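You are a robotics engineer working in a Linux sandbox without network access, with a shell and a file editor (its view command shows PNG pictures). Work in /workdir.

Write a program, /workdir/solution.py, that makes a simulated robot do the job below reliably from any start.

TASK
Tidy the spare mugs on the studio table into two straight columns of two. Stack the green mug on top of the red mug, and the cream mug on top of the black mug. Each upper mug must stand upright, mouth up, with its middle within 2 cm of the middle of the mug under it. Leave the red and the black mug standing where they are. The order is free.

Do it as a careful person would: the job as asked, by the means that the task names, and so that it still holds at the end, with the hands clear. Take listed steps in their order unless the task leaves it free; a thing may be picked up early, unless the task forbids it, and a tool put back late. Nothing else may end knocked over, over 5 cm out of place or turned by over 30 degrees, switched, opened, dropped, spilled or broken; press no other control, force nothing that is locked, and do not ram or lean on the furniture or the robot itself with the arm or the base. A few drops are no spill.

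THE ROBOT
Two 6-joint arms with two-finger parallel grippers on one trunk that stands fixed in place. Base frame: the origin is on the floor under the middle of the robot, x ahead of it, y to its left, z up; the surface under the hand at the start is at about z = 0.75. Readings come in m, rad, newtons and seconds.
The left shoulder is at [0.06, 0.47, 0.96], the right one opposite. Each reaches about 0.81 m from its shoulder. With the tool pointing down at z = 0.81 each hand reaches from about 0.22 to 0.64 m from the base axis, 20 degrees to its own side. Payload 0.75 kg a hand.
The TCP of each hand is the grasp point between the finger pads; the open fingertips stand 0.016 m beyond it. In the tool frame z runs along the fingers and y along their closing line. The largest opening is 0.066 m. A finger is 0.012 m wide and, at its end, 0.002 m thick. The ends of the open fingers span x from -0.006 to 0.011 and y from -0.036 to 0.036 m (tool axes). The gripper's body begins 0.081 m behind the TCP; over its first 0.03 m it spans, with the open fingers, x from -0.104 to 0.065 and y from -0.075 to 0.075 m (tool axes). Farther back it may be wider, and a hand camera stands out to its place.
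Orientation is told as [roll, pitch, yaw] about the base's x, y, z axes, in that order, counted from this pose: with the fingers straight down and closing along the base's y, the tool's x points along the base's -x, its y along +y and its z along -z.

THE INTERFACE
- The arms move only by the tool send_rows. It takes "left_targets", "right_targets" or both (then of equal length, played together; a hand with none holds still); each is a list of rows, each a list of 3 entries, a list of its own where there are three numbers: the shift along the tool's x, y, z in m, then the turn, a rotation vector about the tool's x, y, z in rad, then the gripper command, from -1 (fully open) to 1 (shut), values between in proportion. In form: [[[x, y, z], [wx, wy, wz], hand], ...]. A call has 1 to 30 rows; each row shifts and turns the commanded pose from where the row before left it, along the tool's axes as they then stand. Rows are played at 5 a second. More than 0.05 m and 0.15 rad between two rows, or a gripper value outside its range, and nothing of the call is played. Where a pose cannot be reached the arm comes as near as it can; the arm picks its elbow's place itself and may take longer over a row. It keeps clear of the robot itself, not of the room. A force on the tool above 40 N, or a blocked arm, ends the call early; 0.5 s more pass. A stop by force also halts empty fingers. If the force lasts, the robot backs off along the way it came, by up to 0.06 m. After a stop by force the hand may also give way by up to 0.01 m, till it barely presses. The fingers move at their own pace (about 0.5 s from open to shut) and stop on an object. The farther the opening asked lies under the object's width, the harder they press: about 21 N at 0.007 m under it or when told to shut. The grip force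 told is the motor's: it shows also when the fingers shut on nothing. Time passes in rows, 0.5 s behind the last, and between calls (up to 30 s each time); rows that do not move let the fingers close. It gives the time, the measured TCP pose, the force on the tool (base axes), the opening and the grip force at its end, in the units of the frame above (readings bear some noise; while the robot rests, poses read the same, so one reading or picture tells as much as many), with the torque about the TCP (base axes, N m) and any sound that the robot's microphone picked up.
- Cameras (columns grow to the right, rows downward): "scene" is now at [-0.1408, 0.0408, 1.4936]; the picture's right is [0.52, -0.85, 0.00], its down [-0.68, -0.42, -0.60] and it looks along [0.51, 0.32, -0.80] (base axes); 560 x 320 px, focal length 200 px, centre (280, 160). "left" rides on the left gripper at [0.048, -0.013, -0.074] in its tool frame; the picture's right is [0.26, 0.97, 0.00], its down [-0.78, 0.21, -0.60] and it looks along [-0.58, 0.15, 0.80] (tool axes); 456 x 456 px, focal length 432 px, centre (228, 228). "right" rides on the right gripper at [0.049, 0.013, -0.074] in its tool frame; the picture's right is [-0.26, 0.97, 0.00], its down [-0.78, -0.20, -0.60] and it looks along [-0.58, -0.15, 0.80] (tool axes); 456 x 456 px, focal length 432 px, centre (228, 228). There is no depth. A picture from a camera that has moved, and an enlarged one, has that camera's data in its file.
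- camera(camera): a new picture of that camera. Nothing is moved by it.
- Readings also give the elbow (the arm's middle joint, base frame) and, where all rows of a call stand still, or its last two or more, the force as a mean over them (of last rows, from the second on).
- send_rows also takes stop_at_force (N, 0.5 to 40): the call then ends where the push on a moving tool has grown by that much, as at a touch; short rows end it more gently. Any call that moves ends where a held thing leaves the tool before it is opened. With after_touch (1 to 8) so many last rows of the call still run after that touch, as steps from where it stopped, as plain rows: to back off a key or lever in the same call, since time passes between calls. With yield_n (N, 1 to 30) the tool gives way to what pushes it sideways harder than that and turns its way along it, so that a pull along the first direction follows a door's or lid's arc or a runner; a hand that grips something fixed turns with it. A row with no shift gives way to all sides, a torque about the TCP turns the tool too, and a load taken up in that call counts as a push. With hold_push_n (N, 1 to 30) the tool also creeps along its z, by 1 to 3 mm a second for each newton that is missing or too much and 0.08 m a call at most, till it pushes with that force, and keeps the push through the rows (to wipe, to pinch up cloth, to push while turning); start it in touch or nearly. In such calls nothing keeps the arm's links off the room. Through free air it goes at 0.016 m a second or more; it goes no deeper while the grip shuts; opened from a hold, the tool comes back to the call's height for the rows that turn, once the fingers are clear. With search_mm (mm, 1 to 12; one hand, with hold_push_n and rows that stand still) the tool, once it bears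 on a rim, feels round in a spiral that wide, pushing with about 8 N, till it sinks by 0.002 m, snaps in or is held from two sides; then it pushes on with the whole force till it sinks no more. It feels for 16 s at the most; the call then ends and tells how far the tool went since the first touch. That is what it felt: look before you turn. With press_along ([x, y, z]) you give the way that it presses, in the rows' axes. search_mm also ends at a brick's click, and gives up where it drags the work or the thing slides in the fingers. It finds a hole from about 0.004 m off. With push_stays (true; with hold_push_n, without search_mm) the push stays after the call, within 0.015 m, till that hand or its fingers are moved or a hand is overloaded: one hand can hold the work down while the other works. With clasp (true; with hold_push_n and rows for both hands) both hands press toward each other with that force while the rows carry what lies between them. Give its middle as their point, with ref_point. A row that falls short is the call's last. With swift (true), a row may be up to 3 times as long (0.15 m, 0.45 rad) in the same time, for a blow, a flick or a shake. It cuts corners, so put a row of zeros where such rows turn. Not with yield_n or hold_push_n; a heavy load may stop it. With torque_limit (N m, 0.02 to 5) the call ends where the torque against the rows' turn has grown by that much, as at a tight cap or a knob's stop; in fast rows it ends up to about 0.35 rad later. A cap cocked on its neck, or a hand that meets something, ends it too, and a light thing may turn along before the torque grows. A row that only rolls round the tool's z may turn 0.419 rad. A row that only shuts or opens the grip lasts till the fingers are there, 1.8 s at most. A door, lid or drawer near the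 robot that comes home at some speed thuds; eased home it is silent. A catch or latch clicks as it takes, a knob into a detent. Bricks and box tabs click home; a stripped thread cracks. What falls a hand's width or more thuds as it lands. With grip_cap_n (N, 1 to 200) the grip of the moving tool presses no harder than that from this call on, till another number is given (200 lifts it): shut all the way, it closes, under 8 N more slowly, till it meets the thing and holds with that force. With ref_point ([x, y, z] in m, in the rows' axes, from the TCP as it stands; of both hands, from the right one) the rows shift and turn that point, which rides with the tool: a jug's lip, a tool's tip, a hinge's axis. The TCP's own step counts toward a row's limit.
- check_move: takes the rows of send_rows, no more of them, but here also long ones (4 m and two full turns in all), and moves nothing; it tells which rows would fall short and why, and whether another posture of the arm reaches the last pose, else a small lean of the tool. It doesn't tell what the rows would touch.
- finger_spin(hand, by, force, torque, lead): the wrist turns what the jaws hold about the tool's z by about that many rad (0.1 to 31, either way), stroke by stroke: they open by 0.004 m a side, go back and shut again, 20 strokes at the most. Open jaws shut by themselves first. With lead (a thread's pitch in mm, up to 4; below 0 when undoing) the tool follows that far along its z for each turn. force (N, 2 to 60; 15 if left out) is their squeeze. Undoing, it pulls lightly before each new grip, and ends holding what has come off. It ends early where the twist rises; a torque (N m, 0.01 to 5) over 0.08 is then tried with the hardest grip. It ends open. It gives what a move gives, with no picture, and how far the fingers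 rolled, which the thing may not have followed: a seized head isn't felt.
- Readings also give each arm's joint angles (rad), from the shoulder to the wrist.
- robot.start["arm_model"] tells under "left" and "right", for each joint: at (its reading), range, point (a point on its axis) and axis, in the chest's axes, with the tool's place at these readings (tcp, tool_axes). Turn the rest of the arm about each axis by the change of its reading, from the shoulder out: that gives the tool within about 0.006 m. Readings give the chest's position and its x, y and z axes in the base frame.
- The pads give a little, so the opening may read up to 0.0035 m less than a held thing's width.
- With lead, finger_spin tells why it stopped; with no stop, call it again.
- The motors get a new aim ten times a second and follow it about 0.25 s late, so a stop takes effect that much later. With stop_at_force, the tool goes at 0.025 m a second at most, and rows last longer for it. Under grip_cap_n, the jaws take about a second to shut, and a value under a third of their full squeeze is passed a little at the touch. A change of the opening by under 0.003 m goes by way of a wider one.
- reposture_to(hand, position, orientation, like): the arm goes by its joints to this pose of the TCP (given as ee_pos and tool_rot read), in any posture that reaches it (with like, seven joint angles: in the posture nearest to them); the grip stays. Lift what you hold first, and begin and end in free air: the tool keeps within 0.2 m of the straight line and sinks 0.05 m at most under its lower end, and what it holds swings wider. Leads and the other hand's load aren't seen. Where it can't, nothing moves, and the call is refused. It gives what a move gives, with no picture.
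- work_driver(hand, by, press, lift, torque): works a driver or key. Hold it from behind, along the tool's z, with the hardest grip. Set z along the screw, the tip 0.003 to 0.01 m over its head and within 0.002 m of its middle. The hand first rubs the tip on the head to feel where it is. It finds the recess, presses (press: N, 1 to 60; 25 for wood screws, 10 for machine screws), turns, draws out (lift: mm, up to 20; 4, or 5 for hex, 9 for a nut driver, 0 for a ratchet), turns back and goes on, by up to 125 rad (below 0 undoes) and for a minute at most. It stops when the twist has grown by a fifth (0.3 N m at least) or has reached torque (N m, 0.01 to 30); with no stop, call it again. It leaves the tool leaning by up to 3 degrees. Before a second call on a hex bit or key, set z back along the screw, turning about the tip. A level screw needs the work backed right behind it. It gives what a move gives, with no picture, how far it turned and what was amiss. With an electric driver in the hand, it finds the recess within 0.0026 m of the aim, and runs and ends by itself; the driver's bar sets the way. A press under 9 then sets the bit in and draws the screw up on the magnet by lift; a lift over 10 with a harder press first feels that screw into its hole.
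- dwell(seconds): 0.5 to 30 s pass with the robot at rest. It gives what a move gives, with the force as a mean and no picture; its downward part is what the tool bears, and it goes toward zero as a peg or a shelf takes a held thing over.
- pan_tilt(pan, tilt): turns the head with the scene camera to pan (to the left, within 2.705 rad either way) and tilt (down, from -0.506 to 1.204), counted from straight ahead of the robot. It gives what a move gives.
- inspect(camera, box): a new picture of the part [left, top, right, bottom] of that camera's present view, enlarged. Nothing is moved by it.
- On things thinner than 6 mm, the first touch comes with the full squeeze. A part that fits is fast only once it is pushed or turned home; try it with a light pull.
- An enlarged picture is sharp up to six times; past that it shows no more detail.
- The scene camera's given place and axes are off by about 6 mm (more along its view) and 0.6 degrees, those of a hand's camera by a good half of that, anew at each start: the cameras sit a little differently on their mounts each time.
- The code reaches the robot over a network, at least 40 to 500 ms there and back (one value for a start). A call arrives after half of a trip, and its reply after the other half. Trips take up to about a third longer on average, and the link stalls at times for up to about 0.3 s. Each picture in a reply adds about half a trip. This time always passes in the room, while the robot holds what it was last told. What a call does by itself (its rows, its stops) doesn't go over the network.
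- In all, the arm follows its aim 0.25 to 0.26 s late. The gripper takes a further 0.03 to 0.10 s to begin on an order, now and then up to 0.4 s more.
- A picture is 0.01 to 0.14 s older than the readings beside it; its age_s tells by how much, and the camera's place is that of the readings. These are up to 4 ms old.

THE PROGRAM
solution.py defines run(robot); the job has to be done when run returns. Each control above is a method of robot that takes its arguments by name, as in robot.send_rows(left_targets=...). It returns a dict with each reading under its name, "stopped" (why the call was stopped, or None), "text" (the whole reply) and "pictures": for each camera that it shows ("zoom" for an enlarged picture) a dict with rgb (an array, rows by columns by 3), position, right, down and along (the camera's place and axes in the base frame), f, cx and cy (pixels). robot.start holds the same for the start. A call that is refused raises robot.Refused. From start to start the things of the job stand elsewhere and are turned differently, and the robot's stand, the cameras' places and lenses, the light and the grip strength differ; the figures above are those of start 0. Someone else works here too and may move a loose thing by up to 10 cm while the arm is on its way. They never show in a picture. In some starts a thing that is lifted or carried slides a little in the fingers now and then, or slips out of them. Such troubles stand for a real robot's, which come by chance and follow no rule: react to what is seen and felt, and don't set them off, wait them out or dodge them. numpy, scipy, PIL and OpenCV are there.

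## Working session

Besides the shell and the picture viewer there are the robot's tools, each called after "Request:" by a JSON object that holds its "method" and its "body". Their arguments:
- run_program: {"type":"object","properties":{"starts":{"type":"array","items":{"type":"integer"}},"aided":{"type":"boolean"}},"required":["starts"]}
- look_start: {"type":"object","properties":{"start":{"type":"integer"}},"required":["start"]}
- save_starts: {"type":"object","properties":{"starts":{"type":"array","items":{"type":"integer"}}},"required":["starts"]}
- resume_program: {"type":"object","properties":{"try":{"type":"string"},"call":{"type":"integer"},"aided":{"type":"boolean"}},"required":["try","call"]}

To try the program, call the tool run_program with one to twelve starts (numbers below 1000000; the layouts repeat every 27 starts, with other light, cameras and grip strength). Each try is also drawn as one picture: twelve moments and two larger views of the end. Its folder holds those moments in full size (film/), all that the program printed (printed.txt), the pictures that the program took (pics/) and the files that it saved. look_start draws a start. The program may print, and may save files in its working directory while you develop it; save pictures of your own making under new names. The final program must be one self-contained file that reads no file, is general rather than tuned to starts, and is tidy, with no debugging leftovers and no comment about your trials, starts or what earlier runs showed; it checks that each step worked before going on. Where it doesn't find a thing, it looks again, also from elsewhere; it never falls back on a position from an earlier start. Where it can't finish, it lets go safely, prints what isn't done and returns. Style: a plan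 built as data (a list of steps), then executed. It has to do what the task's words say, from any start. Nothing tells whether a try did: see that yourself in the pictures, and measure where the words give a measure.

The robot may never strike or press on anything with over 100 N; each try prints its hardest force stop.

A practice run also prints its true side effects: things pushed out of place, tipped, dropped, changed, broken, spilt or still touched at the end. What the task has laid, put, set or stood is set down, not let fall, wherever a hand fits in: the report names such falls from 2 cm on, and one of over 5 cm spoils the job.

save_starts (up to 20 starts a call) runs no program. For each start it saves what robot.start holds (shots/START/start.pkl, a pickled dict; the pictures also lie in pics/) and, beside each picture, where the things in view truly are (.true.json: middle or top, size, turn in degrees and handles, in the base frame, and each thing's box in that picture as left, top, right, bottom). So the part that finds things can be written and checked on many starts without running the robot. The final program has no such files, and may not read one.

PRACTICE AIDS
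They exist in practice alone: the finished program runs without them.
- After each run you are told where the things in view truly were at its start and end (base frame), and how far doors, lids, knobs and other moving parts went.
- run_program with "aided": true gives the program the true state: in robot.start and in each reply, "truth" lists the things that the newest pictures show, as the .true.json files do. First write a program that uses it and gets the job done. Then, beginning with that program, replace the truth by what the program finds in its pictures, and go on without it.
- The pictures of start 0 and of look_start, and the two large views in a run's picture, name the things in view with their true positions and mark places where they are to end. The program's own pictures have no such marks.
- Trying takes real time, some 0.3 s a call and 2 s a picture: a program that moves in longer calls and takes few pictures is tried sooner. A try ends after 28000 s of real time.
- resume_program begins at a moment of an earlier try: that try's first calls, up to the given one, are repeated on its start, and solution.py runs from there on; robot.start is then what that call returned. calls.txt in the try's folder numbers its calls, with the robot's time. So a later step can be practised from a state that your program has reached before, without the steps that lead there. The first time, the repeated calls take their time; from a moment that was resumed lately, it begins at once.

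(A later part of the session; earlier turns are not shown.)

Request:
{"method": "run_program", "body": {"starts": [2012,2013,2014,2015,2016,2017,2018,2019,2020,2021,2022,2023]}}

```text
start 2012: the program ran to its end; ended at 292 s after 224 calls; force stops 0; side effects: none; picture: runs/038_start2012/film.png
truly, at the start (base frame, m): mug middle [0.289, 0.208, 0.797], turned -90.0 degrees; mug middle [0.339, -0.042, 0.797], turned 161.0 degrees; mug middle [0.231, -0.255, 0.797], turned -90.0 degrees; mug middle [0.345, -0.191, 0.797], turned -110.0 degrees; guest boom swivel middle [0.454, 0.121, 0.847], turned to -0.0 degrees (shut 0.0, open 40.0); host boom swivel middle [0.464, -0.237, 0.847], turned to -0.0 degrees (shut 0.0, open 40.0); index card middle [0.48, -0.05, 0.75], its own corners [[0.439, 0.011, 0.75], [0.445, -0.115, 0.75], [0.521, -0.111, 0.75], [0.515, 0.015, 0.75]], 100% lying open; sticky notes middle [0.48, 0.235, 0.755], turned -84.0 degrees; binder clip middle [0.46, -0.34, 0.758], turned -70.0 degrees
truly, at the end (base frame, m): mug middle [0.339, -0.051, 0.889], turned 174.0 degrees; mug middle [0.34, -0.047, 0.797], turned 164.0 degrees; mug middle [0.344, -0.191, 0.889], turned -113.0 degrees; mug middle [0.345, -0.191, 0.797], turned -110.0 degrees; dial middle [0.33, 0.58, 0.798], turned to 0.0 degrees (shut 0.0, open 355.0); kitchen timer middle [0.33, 0.58, 0.767], turned -80.0 degrees; host boom swivel middle [0.464, -0.237, 0.847], turned to -0.0 degrees (shut 0.0, open 40.0); highlighter cap middle [0.446, 0.416, 0.759], turned 8.0 degrees; sponge middle [0.46, 0.5, 0.766]; memory card middle [0.446, -0.502, 0.751], turned -98.0 degrees; binder clip middle [0.46, -0.34, 0.758], turned -70.0 degrees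; highlighter middle [0.452, 0.369, 0.758], turned 8.0 degrees; memory card middle [0.441, -0.547, 0.751], turned -78.0 degrees; marker pen cap middle [0.515, 0.407, 0.759], turned -5.0 degrees; guest gain knob middle [0.363, -0.685, 0.789], turned to 135.0 degrees (shut 0.0, open 270.0); guest fader middle [0.29, -0.685, 0.788], slid to 0.06 (shut 0.0, open 0.06)
truly, parts that move: guest boom swivel turns from 0 (shut) to 40 (open) degrees: -0 at the start, -0 to -0 on the way, -0 at the end; host boom swivel turns from 0 (shut) to 40 (open) degrees: -0 at the start, -0 to -0 on the way, -0 at the end; dial turns from 0 (shut) to 355 (open) degrees: 0 at the start, 0 to 0 on the way, 0 at the end; guest gain knob turns from 0 (shut) to 270 (open) degrees: 135 at the start, 135 to 135 on the way, 135 at the end; guest fader slides from 0 (shut) to 60 (open) mm: 60 at the start, 60 to 60 on the way, 60 at the end; host boom arm turns from 0 (shut) to 45 (open) degrees: -0 at the start, -0 to -0 on the way, -0 at the end; guest mute button slides from 0 (shut) to 2 (open) mm: -0 at the start, -0 to -0 on the way, -0 at the end; host gain knob turns from 0 (shut) to 270 (open) degrees: 135 at the start, 135 to 135 on the way, 135 at the end
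Setback: the green mug is no longer at the fingers.
Setback: the green mug does not stand straight on the red one.
green on red: done
cream on black: done

start 2013: the program ran to its end; ended at 163 s after 115 calls; force stops 0; side effects: none; picture: runs/038_start2013/film.png
truly, at the start (base frame, m): mug middle [0.304, 0.232, 0.797], turned -90.0 degrees; mug middle [0.272, 0.067, 0.797], turned 127.0 degrees; mug middle [0.306, -0.292, 0.797], turned -90.0 degrees; mug middle [0.305, -0.163, 0.797], turned 6.0 degrees; guest boom swivel middle [0.454, 0.171, 0.847], turned to -0.0 degrees (shut 0.0, open 40.0); host boom swivel middle [0.464, -0.187, 0.847], turned to -0.0 degrees (shut 0.0, open 40.0); index card middle [0.48, 0.0, 0.75], its own corners [[0.439, 0.061, 0.75], [0.445, -0.065, 0.75], [0.521, -0.062, 0.75], [0.515, 0.065, 0.75]], 100% lying open; sticky notes middle [0.48, 0.285, 0.755], turned -84.0 degrees; binder clip middle [0.46, -0.29, 0.758], turned -70.0 degrees; guest boom arm middle [0.71, 0.216, 0.948], turned to -0.0 degrees (shut 0.0, open 45.0); highlighter middle [0.452, 0.419, 0.758], turned 8.0 degrees; marker pen middle [0.51, 0.41, 0.758], turned -5.0 degrees; host boom arm middle [0.716, -0.205, 0.939], turned to -0.0 degrees (shut 0.0, open 45.0); pen middle [0.53, -0.36, 0.755], turned -86.0 degrees; highlighter cap middle [0.446, 0.466, 0.759], turned 8.0 degrees
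truly, at the end (base frame, m): mug middle [0.277, 0.07, 0.889], turned 109.0 degrees; mug middle [0.272, 0.067, 0.797], turned 127.0 degrees; mug middle [0.305, -0.163, 0.889], turned 6.0 degrees; mug middle [0.305, -0.163, 0.797], turned 6.0 degrees; dial middle [0.33, 0.63, 0.798], turned to 0.0 degrees (shut 0.0, open 355.0); highlighter cap middle [0.446, 0.466, 0.759], turned 8.0 degrees; highlighter middle [0.452, 0.419, 0.758], turned 8.0 degrees; guest fader middle [0.29, -0.635, 0.788], slid to 0.06 (shut 0.0, open 0.06); memory card middle [0.446, -0.452, 0.751], turned -98.0 degrees; guest gain knob middle [0.363, -0.635, 0.789], turned to 135.0 degrees (shut 0.0, open 270.0); memory card middle [0.441, -0.497, 0.751], turned -78.0 degrees; guest mute button middle [0.322, -0.635, 0.783], slid to -0.0 (shut 0.0, open 0.002); sponge middle [0.46, 0.55, 0.766]; kitchen timer middle [0.33, 0.63, 0.767], turned -80.0 degrees; marker pen middle [0.51, 0.41, 0.758], turned -5.0 degrees; marker pen cap middle [0.515, 0.457, 0.759], turned -5.0 degrees
truly, parts that move: guest boom swivel turns from 0 (shut) to 40 (open) degrees: -0 at the start, -0 to -0 on the way, -0 at the end; host boom swivel turns from 0 (shut) to 40 (open) degrees: -0 at the start, -0 to -0 on the way, -0 at the end; guest boom arm turns from 0 (shut) to 45 (open) degrees: -0 at the start, -0 to -0 on the way, -0 at the end; host boom arm turns from 0 (shut) to 45 (open) degrees: -0 at the start, -0 to -0 on the way, -0 at the end; dial turns from 0 (shut) to 355 (open) degrees: 0 at the start, 0 to 0 on the way, 0 at the end; guest gain knob turns from 0 (shut) to 270 (open) degrees: 135 at the start, 135 to 135 on the way, 135 at the end; guest fader slides from 0 (shut) to 60 (open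) mm: 60 at the start, 60 to 60 on the way, 60 at the end; host fader slides from 0 (shut) to 60 (open) mm: 60 at the start, 60 to 60 on the way, 60 at the end
Setback: the green mug is no longer at the fingers.
green on red: done
cream on black: done

start 2014: the program ran to its end; ended at 150 s after 103 calls; force stops 0; side effects: none; picture: runs/038_start2014/film.png
truly, at the start (base frame, m): mug middle [0.427, 0.263, 0.797], turned -90.0 degrees; mug middle [0.28, -0.002, 0.797], turned 41.0 degrees; mug middle [0.375, -0.288, 0.797], turned -90.0 degrees; mug middle [0.364, -0.144, 0.797], turned 97.0 degrees; host boom swivel middle [0.514, -0.237, 0.847], turned to -0.0 degrees (shut 0.0, open 40.0); guest boom swivel middle [0.504, 0.121, 0.847], turned to -0.0 degrees (shut 0.0, open 40.0); index card middle [0.53, -0.05, 0.75], its own corners [[0.489, 0.011, 0.75], [0.495, -0.115, 0.75], [0.571, -0.111, 0.75], [0.565, 0.015, 0.75]], 100% lying open; binder clip middle [0.51, -0.34, 0.758], turned -70.0 degrees; sticky notes middle [0.53, 0.235, 0.755], turned -84.0 degrees
truly, at the end (base frame, m): mug middle [0.278, 0.0, 0.889], turned 51.0 degrees; mug middle [0.28, -0.002, 0.797], turned 41.0 degrees; mug middle [0.366, -0.144, 0.889], turned 92.0 degrees; mug middle [0.364, -0.144, 0.797], turned 97.0 degrees; dial middle [0.38, 0.58, 0.798], turned to 0.0 degrees (shut 0.0, open 355.0); kitchen timer middle [0.38, 0.58, 0.767], turned -80.0 degrees; highlighter cap middle [0.496, 0.416, 0.759], turned 8.0 degrees; host boom swivel middle [0.514, -0.237, 0.847], turned to -0.0 degrees (shut 0.0, open 40.0); sponge middle [0.51, 0.5, 0.766]; memory card middle [0.496, -0.502, 0.751], turned -98.0 degrees; highlighter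 middle [0.502, 0.369, 0.758], turned 8.0 degrees; binder clip middle [0.51, -0.34, 0.758], turned -70.0 degrees; memory card middle [0.491, -0.547, 0.751], turned -78.0 degrees; guest gain knob middle [0.413, -0.685, 0.789], turned to 135.0 degrees (shut 0.0, open 270.0); mug middle [0.31, 0.73, 0.797], turned 110.0 degrees; marker pen middle [0.56, 0.36, 0.758], turned -5.0 degrees
truly, parts that move: host boom swivel turns from 0 (shut) to 40 (open) degrees: -0 at the start, -0 to -0 on the way, -0 at the end; guest boom swivel turns from 0 (shut) to 40 (open) degrees: -0 at the start, -0 to -0 on the way, -0 at the end; dial turns from 0 (shut) to 355 (open) degrees: 0 at the start, 0 to 0 on the way, 0 at the end; guest fader slides from 0 (shut) to 60 (open) mm: 60 at the start, 60 to 60 on the way, 60 at the end; guest gain knob turns from 0 (shut) to 270 (open) degrees: 135 at the start, 135 to 135 on the way, 135 at the end; guest boom arm turns from 0 (shut) to 45 (open) degrees: -0 at the start, -0 to -0 on the way, -0 at the end; host boom arm turns from 0 (shut) to 45 (open) degrees: -0 at the start, -0 to -0 on the way, -0 at the end; guest mute button slides from 0 (shut) to 2 (open) mm: -0 at the start, -0 to -0 on the way, -0 at the end
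green on red: done
cream on black: done

start 2015: the program ran to its end; ended at 220 s after 120 calls; force stops 0; side effects: none; picture: runs/038_start2015/film.png
truly, at the start (base frame, m): mug middle [0.363, 0.353, 0.797], turned -90.0 degrees; mug middle [0.328, 0.071, 0.797], turned 30.0 degrees; mug middle [0.321, -0.226, 0.797], turned -90.0 degrees; mug middle [0.361, -0.093, 0.797], turned -161.0 degrees; guest boom swivel middle [0.454, 0.171, 0.847], turned to -0.0 degrees (shut 0.0, open 40.0); host boom swivel middle [0.464, -0.187, 0.847], turned to -0.0 degrees (shut 0.0, open 40.0); sticky notes middle [0.48, 0.285, 0.755], turned -84.0 degrees; index card middle [0.48, 0.0, 0.75], its own corners [[0.439, 0.061, 0.75], [0.445, -0.065, 0.75], [0.521, -0.061, 0.75], [0.515, 0.065, 0.75]], 100% lying open; guest boom arm middle [0.71, 0.216, 0.948], turned to -0.0 degrees (shut 0.0, open 45.0); binder clip middle [0.46, -0.29, 0.758], turned -70.0 degrees; highlighter middle [0.452, 0.419, 0.758], turned 8.0 degrees; marker pen middle [0.51, 0.41, 0.758], turned -5.0 degrees
truly, at the end (base frame, m): mug middle [0.328, 0.07, 0.889], turned 28.0 degrees; mug middle [0.328, 0.071, 0.797], turned 30.0 degrees; mug middle [0.361, -0.094, 0.889], turned -158.0 degrees; mug middle [0.361, -0.093, 0.797], turned -161.0 degrees; dial middle [0.33, 0.63, 0.798], turned to 0.0 degrees (shut 0.0, open 355.0); highlighter cap middle [0.446, 0.466, 0.759], turned 8.0 degrees; highlighter middle [0.452, 0.419, 0.758], turned 8.0 degrees; memory card middle [0.446, -0.452, 0.751], turned -98.0 degrees; memory card middle [0.441, -0.497, 0.751], turned -78.0 degrees; guest fader middle [0.29, -0.635, 0.788], slid to 0.06 (shut 0.0, open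 0.06); guest gain knob middle [0.363, -0.635, 0.789], turned to 135.0 degrees (shut 0.0, open 270.0); guest mute button middle [0.322, -0.635, 0.783], slid to -0.0 (shut 0.0, open 0.002); sponge middle [0.46, 0.55, 0.766]; kitchen timer middle [0.33, 0.63, 0.767], turned -80.0 degrees; marker pen middle [0.51, 0.41, 0.758], turned -5.0 degrees; binder clip middle [0.46, -0.29, 0.758], turned -70.0 degrees
truly, parts that move: guest boom swivel turns from 0 (shut) to 40 (open) degrees: -0 at the start, -0 to -0 on the way, -0 at the end; host boom swivel turns from 0 (shut) to 40 (open) degrees: -0 at the start, -0 to -0 on the way, -0 at the end; guest boom arm turns from 0 (shut) to 45 (open) degrees: -0 at the start, -0 to -0 on the way, -0 at the end; dial turns from 0 (shut) to 355 (open) degrees: 0 at the start, 0 to 0 on the way, 0 at the end; guest fader slides from 0 (shut) to 60 (open) mm: 60 at the start, 60 to 60 on the way, 60 at the end; guest gain knob turns from 0 (shut) to 270 (open) degrees: 135 at the start, 135 to 135 on the way, 135 at the end; guest mute button slides from 0 (shut) to 2 (open) mm: -0 at the start, -0 to -0 on the way, -0 at the end; host boom arm turns from 0 (shut) to 45 (open) degrees: -0 at the start, -0 to -0 on the way, -0 at the end
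green on red: done
cream on black: done

start 2016: the program ran to its end; ended at 182 s after 116 calls; force stops 0; side effects: none; picture: runs/038_start2016/film.png
truly, at the start (base frame, m): mug middle [0.367, 0.14, 0.797], turned -90.0 degrees; mug middle [0.251, 0.013, 0.797], turned -166.0 degrees; mug middle [0.245, -0.382, 0.797], turned -90.0 degrees; mug middle [0.351, -0.164, 0.797], turned -113.0 degrees; guest boom swivel middle [0.454, 0.121, 0.847], turned to -0.0 degrees (shut 0.0, open 40.0); host boom swivel middle [0.464, -0.237, 0.847], turned to -0.0 degrees (shut 0.0, open 40.0); index card middle [0.48, -0.05, 0.75], its own corners [[0.439, 0.011, 0.75], [0.445, -0.115, 0.75], [0.521, -0.111, 0.75], [0.515, 0.015, 0.75]], 100% lying open; sticky notes middle [0.48, 0.235, 0.755], turned -84.0 degrees; binder clip middle [0.46, -0.34, 0.758], turned -70.0 degrees
truly, at the end (base frame, m): mug middle [0.25, 0.016, 0.889], turned -178.0 degrees; mug middle [0.251, 0.013, 0.797], turned -166.0 degrees; mug middle [0.351, -0.164, 0.889], turned -115.0 degrees; mug middle [0.351, -0.164, 0.797], turned -114.0 degrees; dial middle [0.33, 0.58, 0.798], turned to 0.0 degrees (shut 0.0, open 355.0); kitchen timer middle [0.33, 0.58, 0.767], turned -80.0 degrees; highlighter cap middle [0.446, 0.416, 0.759], turned 8.0 degrees; host boom swivel middle [0.464, -0.237, 0.847], turned to -0.0 degrees (shut 0.0, open 40.0); sponge middle [0.46, 0.5, 0.766]; highlighter middle [0.452, 0.369, 0.758], turned 8.0 degrees; memory card middle [0.446, -0.502, 0.751], turned -98.0 degrees; binder clip middle [0.46, -0.34, 0.758], turned -70.0 degrees; memory card middle [0.441, -0.547, 0.751], turned -78.0 degrees; marker pen cap middle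 [0.515, 0.407, 0.759], turned -5.0 degrees; marker pen middle [0.51, 0.36, 0.758], turned -5.0 degrees; guest fader middle [0.29, -0.685, 0.788], slid to 0.06 (shut 0.0, open 0.06)
truly, parts that move: guest boom swivel turns from 0 (shut) to 40 (open) degrees: -0 at the start, -0 to -0 on the way, -0 at the end; host boom swivel turns from 0 (shut) to 40 (open) degrees: -0 at the start, -0 to -0 on the way, -0 at the end; dial turns from 0 (shut) to 355 (open) degrees: 0 at the start, 0 to 0 on the way, 0 at the end; guest fader slides from 0 (shut) to 60 (open) mm: 60 at the start, 60 to 60 on the way, 60 at the end; guest boom arm turns from 0 (shut) to 45 (open) degrees: -0 at the start, -0 to -0 on the way, -0 at the end; guest mute button slides from 0 (shut) to 2 (open) mm: -0 at the start, -0 to -0 on the way, -0 at the end; guest gain knob turns from 0 (shut) to 270 (open) degrees: 135 at the start, 135 to 135 on the way, 135 at the end; host boom arm turns from 0 (shut) to 45 (open) degrees: -0 at the start, -0 to -0 on the way, -0 at the end
Setback: the fingers do not hold the mug's wall.
green on red: done
cream on black: done

start 2017: the program ran to its end; ended at 155 s after 112 calls; force stops 0; side effects: none; picture: runs/038_start2017/film.png
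truly, at the start (base frame, m): mug middle [0.344, 0.405, 0.797], turned -90.0 degrees; mug middle [0.303, 0.176, 0.797], turned -98.0 degrees; mug middle [0.413, -0.192, 0.797], turned -90.0 degrees; mug middle [0.405, -0.029, 0.797], turned -43.0 degrees; guest boom swivel middle [0.504, 0.221, 0.847], turned to -0.0 degrees (shut 0.0, open 40.0); host boom swivel middle [0.514, -0.137, 0.847], turned to -0.0 degrees (shut 0.0, open 40.0); sticky notes middle [0.53, 0.335, 0.755], turned -84.0 degrees; highlighter middle [0.502, 0.469, 0.758], turned 8.0 degrees; guest boom arm middle [0.76, 0.266, 0.948], turned to -0.0 degrees (shut 0.0, open 45.0); marker pen middle [0.56, 0.46, 0.758], turned -5.0 degrees; index card middle [0.53, 0.05, 0.75], its own corners [[0.489, 0.111, 0.75], [0.495, -0.016, 0.75], [0.571, -0.012, 0.75], [0.565, 0.115, 0.75]], 100% lying open; highlighter cap middle [0.496, 0.516, 0.759], turned 8.0 degrees; marker pen cap middle [0.565, 0.507, 0.759], turned -5.0 degrees; binder clip middle [0.51, -0.24, 0.758], turned -70.0 degrees
truly, at the end (base frame, m): mug middle [0.3, 0.177, 0.889], turned -107.0 degrees; mug middle [0.303, 0.176, 0.797], turned -98.0 degrees; mug middle [0.407, -0.027, 0.889], turned -33.0 degrees; mug middle [0.405, -0.029, 0.797], turned -43.0 degrees; guest fader middle [0.34, -0.585, 0.788], slid to 0.06 (shut 0.0, open 0.06); guest mute button middle [0.372, -0.585, 0.783], slid to -0.0 (shut 0.0, open 0.002); guest gain knob middle [0.413, -0.585, 0.789], turned to 135.0 degrees (shut 0.0, open 270.0); host fader middle [0.34, -0.635, 0.788], slid to 0.06 (shut 0.0, open 0.06); host mute button middle [0.372, -0.635, 0.783], slid to -0.0 (shut 0.0, open 0.002); host gain knob middle [0.413, -0.635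, 0.789], turned to 135.0 degrees (shut 0.0, open 270.0); highlighter middle [0.502, 0.469, 0.758], turned 8.0 degrees; memory card middle [0.491, -0.447, 0.751], turned -78.0 degrees; guest boom swivel middle [0.504, 0.221, 0.847], turned to -0.0 degrees (shut 0.0, open 40.0); highlighter cap middle [0.496, 0.516, 0.759], turned 8.0 degrees; memory card middle [0.496, -0.402, 0.751], turned -98.0 degrees; dial middle [0.38, 0.68, 0.798], turned to 0.0 degrees (shut 0.0, open 355.0)
truly, parts that move: guest boom swivel turns from 0 (shut) to 40 (open) degrees: -0 at the start, -0 to -0 on the way, -0 at the end; host boom swivel turns from 0 (shut) to 40 (open) degrees: -0 at the start, -0 to -0 on the way, -0 at the end; guest boom arm turns from 0 (shut) to 45 (open) degrees: -0 at the start, -0 to -0 on the way, -0 at the end; dial turns from 0 (shut) to 355 (open) degrees: 0 at the start, 0 to 0 on the way, 0 at the end; guest fader slides from 0 (shut) to 60 (open) mm: 60 at the start, 60 to 60 on the way, 60 at the end; guest mute button slides from 0 (shut) to 2 (open) mm: -0 at the start, -0 to -0 on the way, -0 at the end; host fader slides from 0 (shut) to 60 (open) mm: 60 at the start, 60 to 60 on the way, 60 at the end; host mute button slides from 0 (shut) to 2 (open) mm: -0 at the start, -0 to -0 on the way, -0 at the end
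Setback: the green mug is no longer at the fingers.
green on red: done
cream on black: done

start 2018: the program ran to its end; ended at 181 s after 96 calls; force stops 0; side effects: none; picture: runs/038_start2018/film.png
truly, at the start (base frame, m): mug middle [0.279, 0.272, 0.797], turned -90.0 degrees; mug middle [0.365, 0.067, 0.797], turned 149.0 degrees; mug middle [0.29, -0.282, 0.797], turned -90.0 degrees; mug middle [0.235, -0.12, 0.797], turned 96.0 degrees; guest boom swivel middle [0.454, 0.171, 0.847], turned to -0.0 degrees (shut 0.0, open 40.0); index card middle [0.48, 0.0, 0.75], its own corners [[0.439, 0.061, 0.75], [0.445, -0.065, 0.75], [0.521, -0.062, 0.75], [0.515, 0.065, 0.75]], 100% lying open; host boom swivel middle [0.464, -0.187, 0.847], turned to -0.0 degrees (shut 0.0, open 40.0); sticky notes middle [0.48, 0.285, 0.755], turned -84.0 degrees; guest boom arm middle [0.71, 0.216, 0.948], turned to -0.0 degrees (shut 0.0, open 45.0); binder clip middle [0.46, -0.29, 0.758], turned -70.0 degrees; highlighter middle [0.452, 0.419, 0.758], turned 8.0 degrees; marker pen middle [0.51, 0.41, 0.758], turned -5.0 degrees
truly, at the end (base frame, m): mug middle [0.363, 0.065, 0.889], turned 157.0 degrees; mug middle [0.365, 0.067, 0.797], turned 150.0 degrees; mug middle [0.234, -0.12, 0.889], turned 99.0 degrees; mug middle [0.235, -0.12, 0.797], turned 96.0 degrees; dial middle [0.33, 0.63, 0.798], turned to 0.0 degrees (shut 0.0, open 355.0); highlighter cap middle [0.446, 0.466, 0.759], turned 8.0 degrees; highlighter middle [0.452, 0.419, 0.758], turned 8.0 degrees; memory card middle [0.446, -0.452, 0.751], turned -98.0 degrees; guest fader middle [0.29, -0.635, 0.788], slid to 0.06 (shut 0.0, open 0.06); memory card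 middle [0.441, -0.497, 0.751], turned -78.0 degrees; guest gain knob middle [0.363, -0.635, 0.789], turned to 135.0 degrees (shut 0.0, open 270.0); sponge middle [0.46, 0.55, 0.766]; kitchen timer middle [0.33, 0.63, 0.767], turned -80.0 degrees; binder clip middle [0.46, -0.29, 0.758], turned -70.0 degrees; recording console cord middle [0.454, -0.584, 0.758]; host boom swivel middle [0.464, -0.187, 0.847], turned to -0.0 degrees (shut 0.0, open 40.0)
truly, parts that move: guest boom swivel turns from 0 (shut) to 40 (open) degrees: -0 at the start, -0 to -0 on the way, -0 at the end; host boom swivel turns from 0 (shut) to 40 (open) degrees: -0 at the start, -0 to -0 on the way, -0 at the end; guest boom arm turns from 0 (shut) to 45 (open) degrees: -0 at the start, -0 to -0 on the way, -0 at the end; dial turns from 0 (shut) to 355 (open) degrees: 0 at the start, 0 to 0 on the way, 0 at the end; guest fader slides from 0 (shut) to 60 (open) mm: 60 at the start, 60 to 60 on the way, 60 at the end; host boom arm turns from 0 (shut) to 45 (open) degrees: -0 at the start, -0 to -0 on the way, -0 at the end; host gain knob turns from 0 (shut) to 270 (open) degrees: 135 at the start, 135 to 135 on the way, 135 at the end; guest gain knob turns from 0 (shut) to 270 (open) degrees: 135 at the start, 135 to 135 on the way, 135 at the end
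green on red: done
cream on black: done

start 2019: the program ran to its end; ended at 163 s after 122 calls; force stops 0; side effects: none; picture: runs/038_start2019/film.png
truly, at the start (base frame, m): mug middle [0.37, 0.259, 0.797], turned -90.0 degrees; mug middle [0.389, -0.029, 0.797], turned -83.0 degrees; mug middle [0.433, -0.394, 0.797], turned -90.0 degrees; mug middle [0.313, -0.155, 0.797], turned 171.0 degrees; host boom swivel middle [0.514, -0.187, 0.847], turned to -0.0 degrees (shut 0.0, open 40.0); guest boom swivel middle [0.504, 0.171, 0.847], turned to -0.0 degrees (shut 0.0, open 40.0); binder clip middle [0.51, -0.29, 0.758], turned -70.0 degrees; index card middle [0.53, 0.0, 0.75], its own corners [[0.489, 0.061, 0.75], [0.495, -0.066, 0.75], [0.571, -0.062, 0.75], [0.565, 0.065, 0.75]], 100% lying open; pen middle [0.58, -0.36, 0.755], turned -86.0 degrees; memory card middle [0.496, -0.452, 0.751], turned -98.0 degrees; sticky notes middle [0.53, 0.285, 0.755], turned -84.0 degrees; host boom arm middle [0.766, -0.205, 0.939], turned to -0.0 degrees (shut 0.0, open 45.0); memory card middle [0.491, -0.497, 0.751], turned -78.0 degrees; highlighter middle [0.502, 0.419, 0.758], turned 8.0 degrees; guest boom arm middle [0.76, 0.216, 0.948], turned to -0.0 degrees (shut 0.0, open 45.0)
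truly, at the end (base frame, m): mug middle [0.384, -0.029, 0.889], turned -98.0 degrees; mug middle [0.389, -0.029, 0.797], turned -83.0 degrees; mug middle [0.313, -0.154, 0.889], turned 167.0 degrees; mug middle [0.313, -0.155, 0.797], turned 171.0 degrees; dial middle [0.38, 0.63, 0.798], turned to 0.0 degrees (shut 0.0, open 355.0); guest fader middle [0.34, -0.635, 0.788], slid to 0.06 (shut 0.0, open 0.06); guest mute button middle [0.372, -0.635, 0.783], slid to -0.0 (shut 0.0, open 0.002); guest gain knob middle [0.413, -0.635, 0.789], turned to 135.0 degrees (shut 0.0, open 270.0); highlighter cap middle [0.496, 0.466, 0.759], turned 8.0 degrees; memory card middle [0.496, -0.452, 0.751], turned -98.0 degrees; memory card middle [0.491, -0.497, 0.751], turned -78.0 degrees; highlighter middle [0.502, 0.419, 0.758], turned 8.0 degrees; kitchen timer middle [0.38, 0.63, 0.767], turned -80.0 degrees; host fader middle [0.34, -0.685, 0.788], slid to 0.06 (shut 0.0, open 0.06); sponge middle [0.51, 0.55, 0.766]; host mute button middle [0.372, -0.685, 0.783], slid to -0.0 (shut 0.0, open 0.002)
truly, parts that move: host boom swivel turns from 0 (shut) to 40 (open) degrees: -0 at the start, -0 to -0 on the way, -0 at the end; guest boom swivel turns from 0 (shut) to 40 (open) degrees: -0 at the start, -0 to -0 on the way, -0 at the end; host boom arm turns from 0 (shut) to 45 (open) degrees: -0 at the start, -0 to -0 on the way, -0 at the end; guest boom arm turns from 0 (shut) to 45 (open) degrees: -0 at the start, -0 to -0 on the way, -0 at the end; dial turns from 0 (shut) to 355 (open) degrees: 0 at the start, 0 to 0 on the way, 0 at the end; guest fader slides from 0 (shut) to 60 (open) mm: 60 at the start, 60 to 60 on the way, 60 at the end; guest gain knob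 turns from 0 (shut) to 270 (open) degrees: 135 at the start, 135 to 135 on the way, 135 at the end; host fader slides from 0 (shut) to 60 (open) mm: 60 at the start, 60 to 60 on the way, 60 at the end
Setback: the cream mug is no longer at the fingers.
green on red: done
cream on black: done

start 2020: the program ran to its end; ended at 141 s after 107 calls; force stops 0; side effects: none; picture: runs/038_start2020/film.png
truly, at the start (base frame, m): mug middle [0.566, 0.311, 0.797], turned -90.0 degrees; mug middle [0.442, 0.145, 0.797], turned 155.0 degrees; mug middle [0.541, -0.312, 0.797], turned -90.0 degrees; mug middle [0.506, -0.074, 0.797], turned 83.0 degrees; mug middle [0.51, 0.83, 0.797], turned 110.0 degrees; dial middle [0.58, 0.68, 0.798], turned to 0.0 degrees (shut 0.0, open 355.0); kitchen timer middle [0.58, 0.68, 0.767], turned -80.0 degrees; host boom swivel middle [0.714, -0.137, 0.847], turned to -0.0 degrees (shut 0.0, open 40.0)
truly, at the end (base frame, m): mug middle [0.443, 0.148, 0.889], turned 148.0 degrees; mug middle [0.442, 0.145, 0.797], turned 155.0 degrees; mug middle [0.511, -0.075, 0.889], turned 67.0 degrees; mug middle [0.506, -0.074, 0.797], turned 83.0 degrees; guest fader middle [0.54, -0.585, 0.788], slid to 0.06 (shut 0.0, open 0.06); music fader middle [0.48, -0.685, 0.788], slid to 0.0 (shut 0.0, open 0.06); host fader middle [0.54, -0.635, 0.788], slid to 0.06 (shut 0.0, open 0.06); guest mute button middle [0.572, -0.585, 0.783], slid to -0.0 (shut 0.0, open 0.002); host mute button middle [0.572, -0.635, 0.783], slid to -0.0 (shut 0.0, open 0.002); guest gain knob middle [0.613, -0.585, 0.789], turned to 135.0 degrees (shut 0.0, open 270.0); record button middle [0.483, -0.735, 0.783], slid to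 -0.0 (shut 0.0, open 0.002); dial middle [0.58, 0.68, 0.798], turned to 0.0 degrees (shut 0.0, open 355.0); host gain knob middle [0.613, -0.635, 0.789], turned to 135.0 degrees (shut 0.0, open 270.0); jingle button middle [0.572, -0.685, 0.783], slid to -0.0 (shut 0.0, open 0.002)
truly, parts that move: dial turns from 0 (shut) to 355 (open) degrees: 0 at the start, 0 to 0 on the way, 0 at the end; host boom swivel turns from 0 (shut) to 40 (open) degrees: -0 at the start, -0 to -0 on the way, -0 at the end; guest fader slides from 0 (shut) to 60 (open) mm: 60 at the start, 60 to 60 on the way, 60 at the end; host fader slides from 0 (shut) to 60 (open) mm: 60 at the start, 60 to 60 on the way, 60 at the end; guest mute button slides from 0 (shut) to 2 (open) mm: -0 at the start, -0 to -0 on the way, -0 at the end; host mute button slides from 0 (shut) to 2 (open) mm: -0 at the start, -0 to -0 on the way, -0 at the end; guest gain knob turns from 0 (shut) to 270 (open) degrees: 135 at the start, 135 to 135 on the way, 135 at the end; host gain knob turns from 0 (shut) to 270 (open) degrees: 135 at the start, 135 to 135 on the way, 135 at the end
green on red: done
cream on black: done

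start 2021: the program ran to its end; ended at 215 s after 126 calls; force stops 0; side effects: none; picture: runs/038_start2021/film.png
truly, at the start (base frame, m): mug middle [0.337, 0.211, 0.797], turned -90.0 degrees; mug middle [0.267, -0.016, 0.797], turned 143.0 degrees; mug middle [0.302, -0.437, 0.797], turned -90.0 degrees; mug middle [0.399, -0.167, 0.797], turned 17.0 degrees; guest boom swivel middle [0.504, 0.121, 0.847], turned to -0.0 degrees (shut 0.0, open 40.0); host boom swivel middle [0.514, -0.237, 0.847], turned to -0.0 degrees (shut 0.0, open 40.0); index card middle [0.53, -0.05, 0.75], its own corners [[0.489, 0.011, 0.75], [0.495, -0.116, 0.75], [0.571, -0.112, 0.75], [0.565, 0.015, 0.75]], 100% lying open; binder clip middle [0.51, -0.34, 0.758], turned -70.0 degrees; sticky notes middle [0.53, 0.235, 0.755], turned -84.0 degrees
truly, at the end (base frame, m): mug middle [0.264, -0.022, 0.889], turned 165.0 degrees; mug middle [0.267, -0.016, 0.797], turned 143.0 degrees; mug middle [0.399, -0.165, 0.889], turned 22.0 degrees; mug middle [0.399, -0.167, 0.797], turned 17.0 degrees; dial middle [0.38, 0.58, 0.798], turned to 0.0 degrees (shut 0.0, open 355.0); kitchen timer middle [0.38, 0.58, 0.767], turned -80.0 degrees; highlighter cap middle [0.496, 0.416, 0.759], turned 8.0 degrees; host boom swivel middle [0.514, -0.237, 0.847], turned to -0.0 degrees (shut 0.0, open 40.0); sponge middle [0.51, 0.5, 0.766]; memory card middle [0.496, -0.502, 0.751], turned -98.0 degrees; binder clip middle [0.51, -0.34, 0.758], turned -70.0 degrees; highlighter middle [0.502, 0.369, 0.758], turned 8.0 degrees; memory card middle [0.491, -0.547, 0.751], turned -78.0 degrees; guest fader middle [0.34, -0.685, 0.788], slid to 0.06 (shut 0.0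, open 0.06); guest gain knob middle [0.413, -0.685, 0.789], turned to 135.0 degrees (shut 0.0, open 270.0); mug middle [0.31, 0.73, 0.797], turned 110.0 degrees
truly, parts that move: guest boom swivel turns from 0 (shut) to 40 (open) degrees: -0 at the start, -0 to -0 on the way, -0 at the end; host boom swivel turns from 0 (shut) to 40 (open) degrees: -0 at the start, -0 to -0 on the way, -0 at the end; dial turns from 0 (shut) to 355 (open) degrees: 0 at the start, 0 to 0 on the way, 0 at the end; guest fader slides from 0 (shut) to 60 (open) mm: 60 at the start, 60 to 60 on the way, 60 at the end; guest gain knob turns from 0 (shut) to 270 (open) degrees: 135 at the start, 135 to 135 on the way, 135 at the end; host fader slides from 0 (shut) to 60 (open) mm: 60 at the start, 60 to 60 on the way, 60 at the end; guest boom arm turns from 0 (shut) to 45 (open) degrees: -0 at the start, -0 to -0 on the way, -0 at the end; guest mute button slides from 0 (shut) to 2 (open) mm: -0 at the start, -0 to -0 on the way, -0 at the end
Setback: the cream mug is no longer at the fingers.
green on red: done
cream on black: done

start 2022: the program ran to its end; ended at 242 s after 151 calls; force stops 0; side effects: none; picture: runs/038_start2022/film.png
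truly, at the start (base frame, m): mug middle [0.445, 0.281, 0.797], turned -90.0 degrees; mug middle [0.454, 0.143, 0.797], turned -26.0 degrees; mug middle [0.388, -0.16, 0.797], turned -90.0 degrees; mug middle [0.43, 0.004, 0.797], turned -177.0 degrees; host boom swivel middle [0.614, -0.137, 0.847], turned to -0.0 degrees (shut 0.0, open 40.0); guest boom swivel middle [0.604, 0.221, 0.847], turned to -0.0 degrees (shut 0.0, open 40.0); index card middle [0.63, 0.05, 0.75], its own corners [[0.589, 0.111, 0.75], [0.595, -0.016, 0.75], [0.671, -0.012, 0.75], [0.665, 0.115, 0.75]], 100% lying open; binder clip middle [0.61, -0.24, 0.758], turned -70.0 degrees; sticky notes middle [0.63, 0.335, 0.755], turned -84.0 degrees
truly, at the end (base frame, m): mug middle [0.455, 0.145, 0.889], turned -18.0 degrees; mug middle [0.454, 0.143, 0.797], turned -26.0 degrees; mug middle [0.431, -0.002, 0.888], turned -160.0 degrees; mug middle [0.431, 0.004, 0.797], turned -179.0 degrees; guest fader middle [0.44, -0.585, 0.788], slid to 0.06 (shut 0.0, open 0.06); guest mute button middle [0.472, -0.585, 0.783], slid to -0.0 (shut 0.0, open 0.002); host fader middle [0.44, -0.635, 0.788], slid to 0.06 (shut 0.0, open 0.06); guest gain knob middle [0.513, -0.585, 0.789], turned to 135.0 degrees (shut 0.0, open 270.0); music fader middle [0.38, -0.685, 0.788], slid to 0.0 (shut 0.0, open 0.06); host mute button middle [0.472, -0.635, 0.783], slid to -0.0 (shut 0.0, open 0.002); host gain knob middle [0.513, -0.635, 0.789], turned to 135.0 degrees (shut 0.0, open 270.0); dial middle [0.48, 0.68, 0.798], turned to 0.0 degrees (shut 0.0, open 355.0); jingle button middle [0.472, -0.685, 0.783], slid to -0.0 (shut 0.0, open 0.002); memory card middle [0.591, -0.447, 0.751], turned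 -78.0 degrees; memory card middle [0.596, -0.402, 0.751], turned -98.0 degrees; kitchen timer middle [0.48, 0.68, 0.767], turned -80.0 degrees
truly, parts that move: host boom swivel turns from 0 (shut) to 40 (open) degrees: -0 at the start, -0 to -0 on the way, -0 at the end; guest boom swivel turns from 0 (shut) to 40 (open) degrees: -0 at the start, -0 to -0 on the way, -0 at the end; dial turns from 0 (shut) to 355 (open) degrees: 0 at the start, 0 to 0 on the way, 0 at the end; guest fader slides from 0 (shut) to 60 (open) mm: 60 at the start, 60 to 60 on the way, 60 at the end; guest mute button slides from 0 (shut) to 2 (open) mm: -0 at the start, -0 to -0 on the way, -0 at the end; host fader slides from 0 (shut) to 60 (open) mm: 60 at the start, 60 to 60 on the way, 60 at the end; guest gain knob turns from 0 (shut) to 270 (open) degrees: 135 at the start, 135 to 135 on the way, 135 at the end; host mute button slides from 0 (shut) to 2 (open) mm: -0 at the start, -0 to -0 on the way, -0 at the end
Setback: the cream mug is no longer at the fingers.
green on red: done
cream on black: done

start 2023: the program ran to its end; ended at 179 s after 127 calls; force stops 0; side effects: none; picture: runs/038_start2023/film.png
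truly, at the start (base frame, m): mug middle [0.34, 0.272, 0.797], turned -90.0 degrees; mug middle [0.315, 0.107, 0.797], turned -166.0 degrees; mug middle [0.273, -0.339, 0.797], turned -90.0 degrees; mug middle [0.267, -0.071, 0.797], turned -64.0 degrees; host boom swivel middle [0.514, -0.187, 0.847], turned to -0.0 degrees (shut 0.0, open 40.0); guest boom swivel middle [0.504, 0.171, 0.847], turned to -0.0 degrees (shut 0.0, open 40.0); binder clip middle [0.51, -0.29, 0.758], turned -70.0 degrees; index card middle [0.53, 0.0, 0.75], its own corners [[0.489, 0.061, 0.75], [0.495, -0.066, 0.75], [0.571, -0.062, 0.75], [0.565, 0.065, 0.75]], 100% lying open; pen middle [0.58, -0.36, 0.755], turned -86.0 degrees
truly, at the end (base frame, m): mug middle [0.314, 0.11, 0.889], turned -175.0 degrees; mug middle [0.315, 0.106, 0.797], turned -166.0 degrees; mug middle [0.262, -0.073, 0.889], turned -79.0 degrees; mug middle [0.267, -0.071, 0.797], turned -64.0 degrees; dial middle [0.38, 0.63, 0.798], turned to 0.0 degrees (shut 0.0, open 355.0); guest mute button middle [0.372, -0.635, 0.783], slid to -0.0 (shut 0.0, open 0.002); guest gain knob middle [0.413, -0.635, 0.789], turned to 135.0 degrees (shut 0.0, open 270.0); highlighter cap middle [0.496, 0.466, 0.759], turned 8.0 degrees; kitchen timer middle [0.38, 0.63, 0.767], turned -80.0 degrees; memory card middle [0.496, -0.452, 0.751], turned -98.0 degrees; highlighter middle [0.502, 0.419, 0.758], turned 8.0 degrees; memory card middle [0.491, -0.497, 0.751], turned -78.0 degrees; sponge middle [0.51, 0.55, 0.766]; binder clip middle [0.51, -0.29, 0.758], turned -70.0 degrees; host gain knob middle [0.413, -0.685, 0.789], turned to 135.0 degrees (shut 0.0, open 270.0); host boom swivel middle [0.514, -0.187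, 0.847], turned to -0.0 degrees (shut 0.0, open 40.0)
truly, parts that move: host boom swivel turns from 0 (shut) to 40 (open) degrees: -0 at the start, -0 to -0 on the way, -0 at the end; guest boom swivel turns from 0 (shut) to 40 (open) degrees: -0 at the start, -0 to -0 on the way, -0 at the end; dial turns from 0 (shut) to 355 (open) degrees: 0 at the start, 0 to 0 on the way, 0 at the end; guest gain knob turns from 0 (shut) to 270 (open) degrees: 135 at the start, 135 to 135 on the way, 135 at the end; guest boom arm turns from 0 (shut) to 45 (open) degrees: -0 at the start, -0 to -0 on the way, -0 at the end; host boom arm turns from 0 (shut) to 45 (open) degrees: -0 at the start, -0 to -0 on the way, -0 at the end; host gain knob turns from 0 (shut) to 270 (open) degrees: 135 at the start, 135 to 135 on the way, 135 at the end; guest mute button slides from 0 (shut) to 2 (open) mm: -0 at the start, -0 to -0 on the way, -0 at the end
Setback: the cream mug is no longer at the fingers.
green on red: done
cream on black: done
```

```bash
cd /workdir && cmp solution.py dev/main_v7.py && echo same && ls runs/038_start2012/film && python3 - <<'EOF'
import numpy as np
E={2012:[(.339,-.051,.340,-.047),(.344,-.191,.345,-.191)],2013:[(.277,.070,.272,.067),(.305,-.163,.305,-.163)],
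2014:[(.278,0,.280,-.002),(.366,-.144,.364,-.144)],2015:[(.328,.070,.328,.071),(.361,-.094,.361,-.093)],
2016:[(.250,.016,.251,.013),(.351,-.164,.351,-.164)],2017:[(.300,.177,.303,.176),(.407,-.027,.405,-.029)],
2018:[(.363,.065,.365,.067),(.234,-.120,.235,-.120)],2019:[(.384,-.029,.389,-.029),(.313,-.154,.313,-.155)],
2020:[(.443,.148,.442,.145),(.511,-.075,.506,-.074)],2021:[(.264,-.022,.267,-.016),(.399,-.165,.399,-.167)],
2022:[(.455,.145,.454,.143),(.431,-.002,.431,.004)],2023:[(.314,.110,.315,.106),(.262,-.073,.267,-.071)]}
for k,v in E.items(): print(k,[round(1000*np.hypot(a-c,b-d),1) for a,b,c,d in v])
from PIL import Image, ImageDraw
import glob
o=Image.new('RGB',(1600,900))
for i,k in enumerate(E):
    fs=sorted(glob.glob(f'runs/038_start{k}/film/*.png'))
    if i==0: print([(f.split('/')[-1],Image.open(f).size) for f in fs])
EOF
```

```text
same
00_0s.png
01_8s.png
02_36s.png
03_56s.png
04_76s.png
05_94s.png
06_123s.png
07_149s.png
08_178s.png
09_211s.png
10_262s.png
11_292s.png
2012 [np.float64(4.1), np.float64(1.0)]
2013 [np.float64(5.8), np.float64(0.0)]
2014 [np.float64(2.8), np.float64(2.0)]
2015 [np.float64(1.0), np.float64(1.0)]
2016 [np.float64(3.2), np.float64(0.0)]
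2017 [np.float64(3.2), np.float64(2.8)]
2018 [np.float64(2.8), np.float64(1.0)]
2019 [np.float64(5.0), np.float64(1.0)]
2020 [np.float64(3.2), np.float64(5.1)]
2021 [np.float64(6.7), np.float64(2.0)]
2022 [np.float64(2.2), np.float64(6.0)]
2023 [np.float64(4.1), np.float64(5.4)]
[('00_0s.png', (640, 400)), ('01_8s.png', (640, 400)), ('02_36s.png', (640, 400)), ('03_56s.png', (640, 400)), ('04_76s.png', (640, 400)), ('05_94s.png', (640, 400)), ('06_123s.png', (640, 400)), ('07_149s.png', (640, 400)), ('08_178s.png', (640, 400)), ('09_211s.png', (640, 400)), ('10_262s.png', (640, 400)), ('11_292s.png', (640, 400))]
```

View /workdir/runs/038_start2012/film.png

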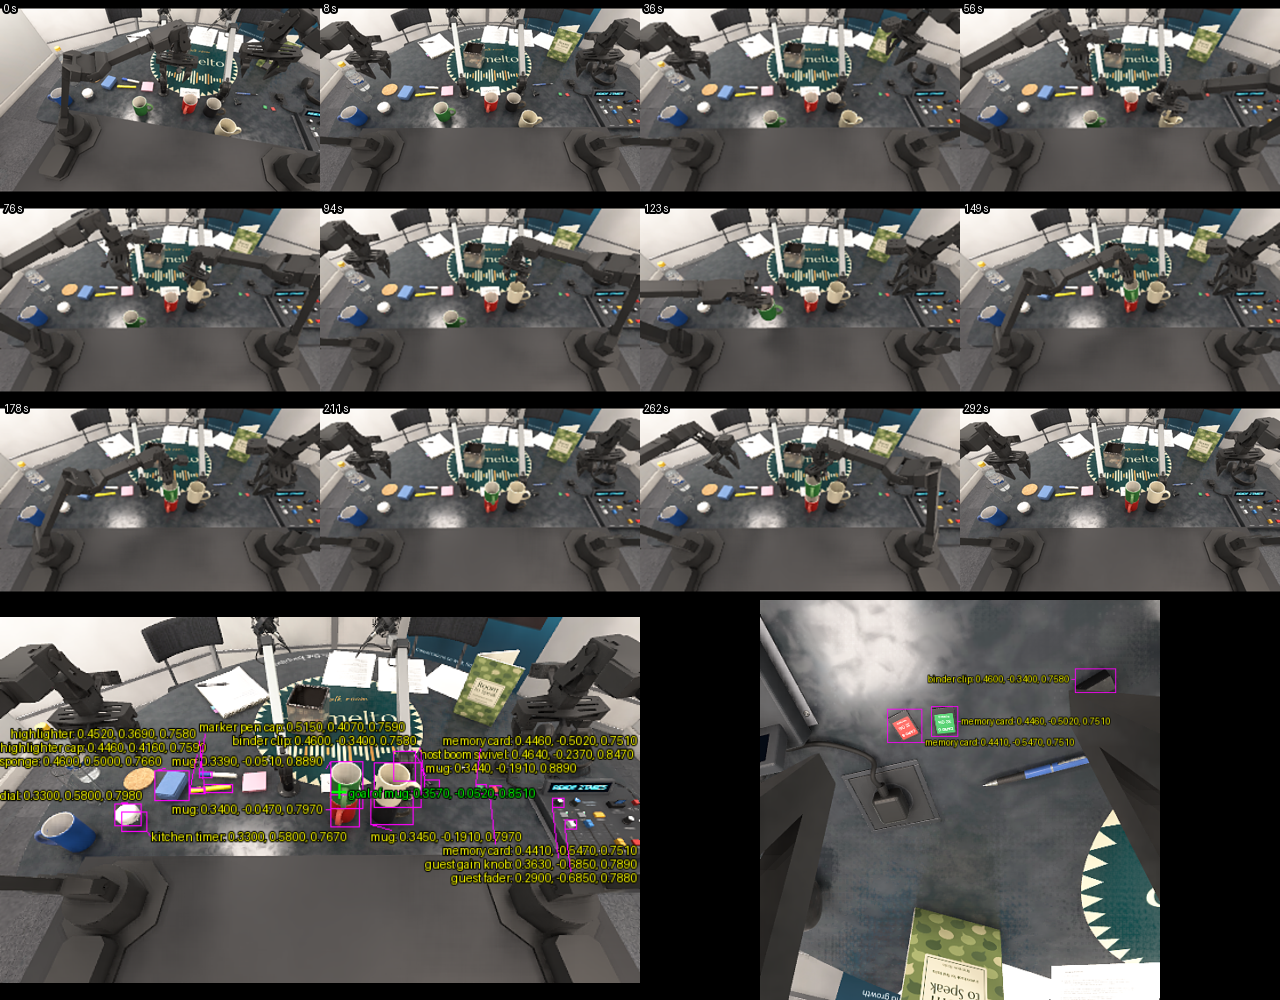

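```bash
cd /workdir && python3 - <<'EOF'
from PIL import Image, ImageDraw
import glob
def zooms(k): return sorted(glob.glob(f'runs/038_start{k}/pics/*_zoom.png'),key=lambda f:int(f.split('/')[-1].split('_')[0]))
o=Image.new('RGB',(6*250,4*230)); d=ImageDraw.Draw(o)
for i,k in enumerate(range(2012,2024)):
    for j,f in enumerate(zooms(k)[-2:]):
        im=Image.open(f).convert('RGB').crop((106,0,454,320)).resize((250,230))
        x,y=((i%3)*2+j)*250,(i//3)*230
        o.paste(im,(x,y)); d.text((x+4,y+4),str(k),fill='yellow')
o.save('/tmp/ends038.png')
EOF
grep -n "inspect\|camera" runs/038_start2012/calls.txt | awk '$2>180 && $2<215' ; ls runs/038_start2012/pics | grep zoom.png | tr '\n' ' '; echo; sed -n 1,12p runs/038_start2012/calls.txt
```

```text
138:138 182.7 s inspect
139:139 183.0 s inspect
142:142 187.4 s inspect
143:143 187.6 s inspect
146:146 192.0 s inspect
147:147 192.2 s inspect
151:151 196.5 s inspect
152:152 196.8 s inspect
159:159 211.4 s inspect
160:160 212.0 s inspect
161:161 212.5 s inspect
162:162 213.1 s inspect
007_zoom.png 008_zoom.png 009_zoom.png 010_zoom.png 011_zoom.png 012_zoom.png 013_zoom.png 014_zoom.png 030_zoom.png 032_zoom.png 033_zoom.png 034_zoom.png 035_zoom.png 036_zoom.png 037_zoom.png 055_zoom.png 057_zoom.png 058_zoom.png 059_zoom.png 064_zoom.png 065_zoom.png 068_zoom.png 069_zoom.png 076_zoom.png 077_zoom.png 084_zoom.png 085_zoom.png 086_zoom.png 104_zoom.png 106_zoom.png 107_zoom.png 108_zoom.png 113_zoom.png 114_zoom.png 118_zoom.png 119_zoom.png 122_zoom.png 123_zoom.png 127_zoom.png 128_zoom.png 131_zoom.png 132_zoom.png 136_zoom.png 137_zoom.png 141_zoom.png 142_zoom.png 147_zoom.png 148_zoom.png 149_zoom.png 153_zoom.png 154_zoom.png 158_zoom.png 159_zoom.png 162_zoom.png 163_zoom.png 167_zoom.png 168_zoom.png 171_zoom.png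 172_zoom.png 176_zoom.png 177_zoom.png 186_zoom.png 187_zoom.png 188_zoom.png 189_zoom.png 205_zoom.png 207_zoom.png 208_zoom.png 209_zoom.png 213_zoom.png 214_zoom.png 218_zoom.png 219_zoom.png 224_zoom.png 225_zoom.png 230_zoom.png 231_zoom.png 232_zoom.png 237_zoom.png 238_zoom.png 241_zoom.png 242_zoom.png 248_zoom.png 249_zoom.png 256_zoom.png 257_zoom.png 
1 0.1 s camera
2 3.9 s send_rows
3 6.6 s send_rows
4 7.9 s pan_tilt
5 8.0 s camera
6 8.3 s inspect
7 9.1 s inspect
8 9.4 s inspect
9 10.2 s inspect
10 10.6 s inspect
11 11.3 s inspect
12 11.7 s inspect
```

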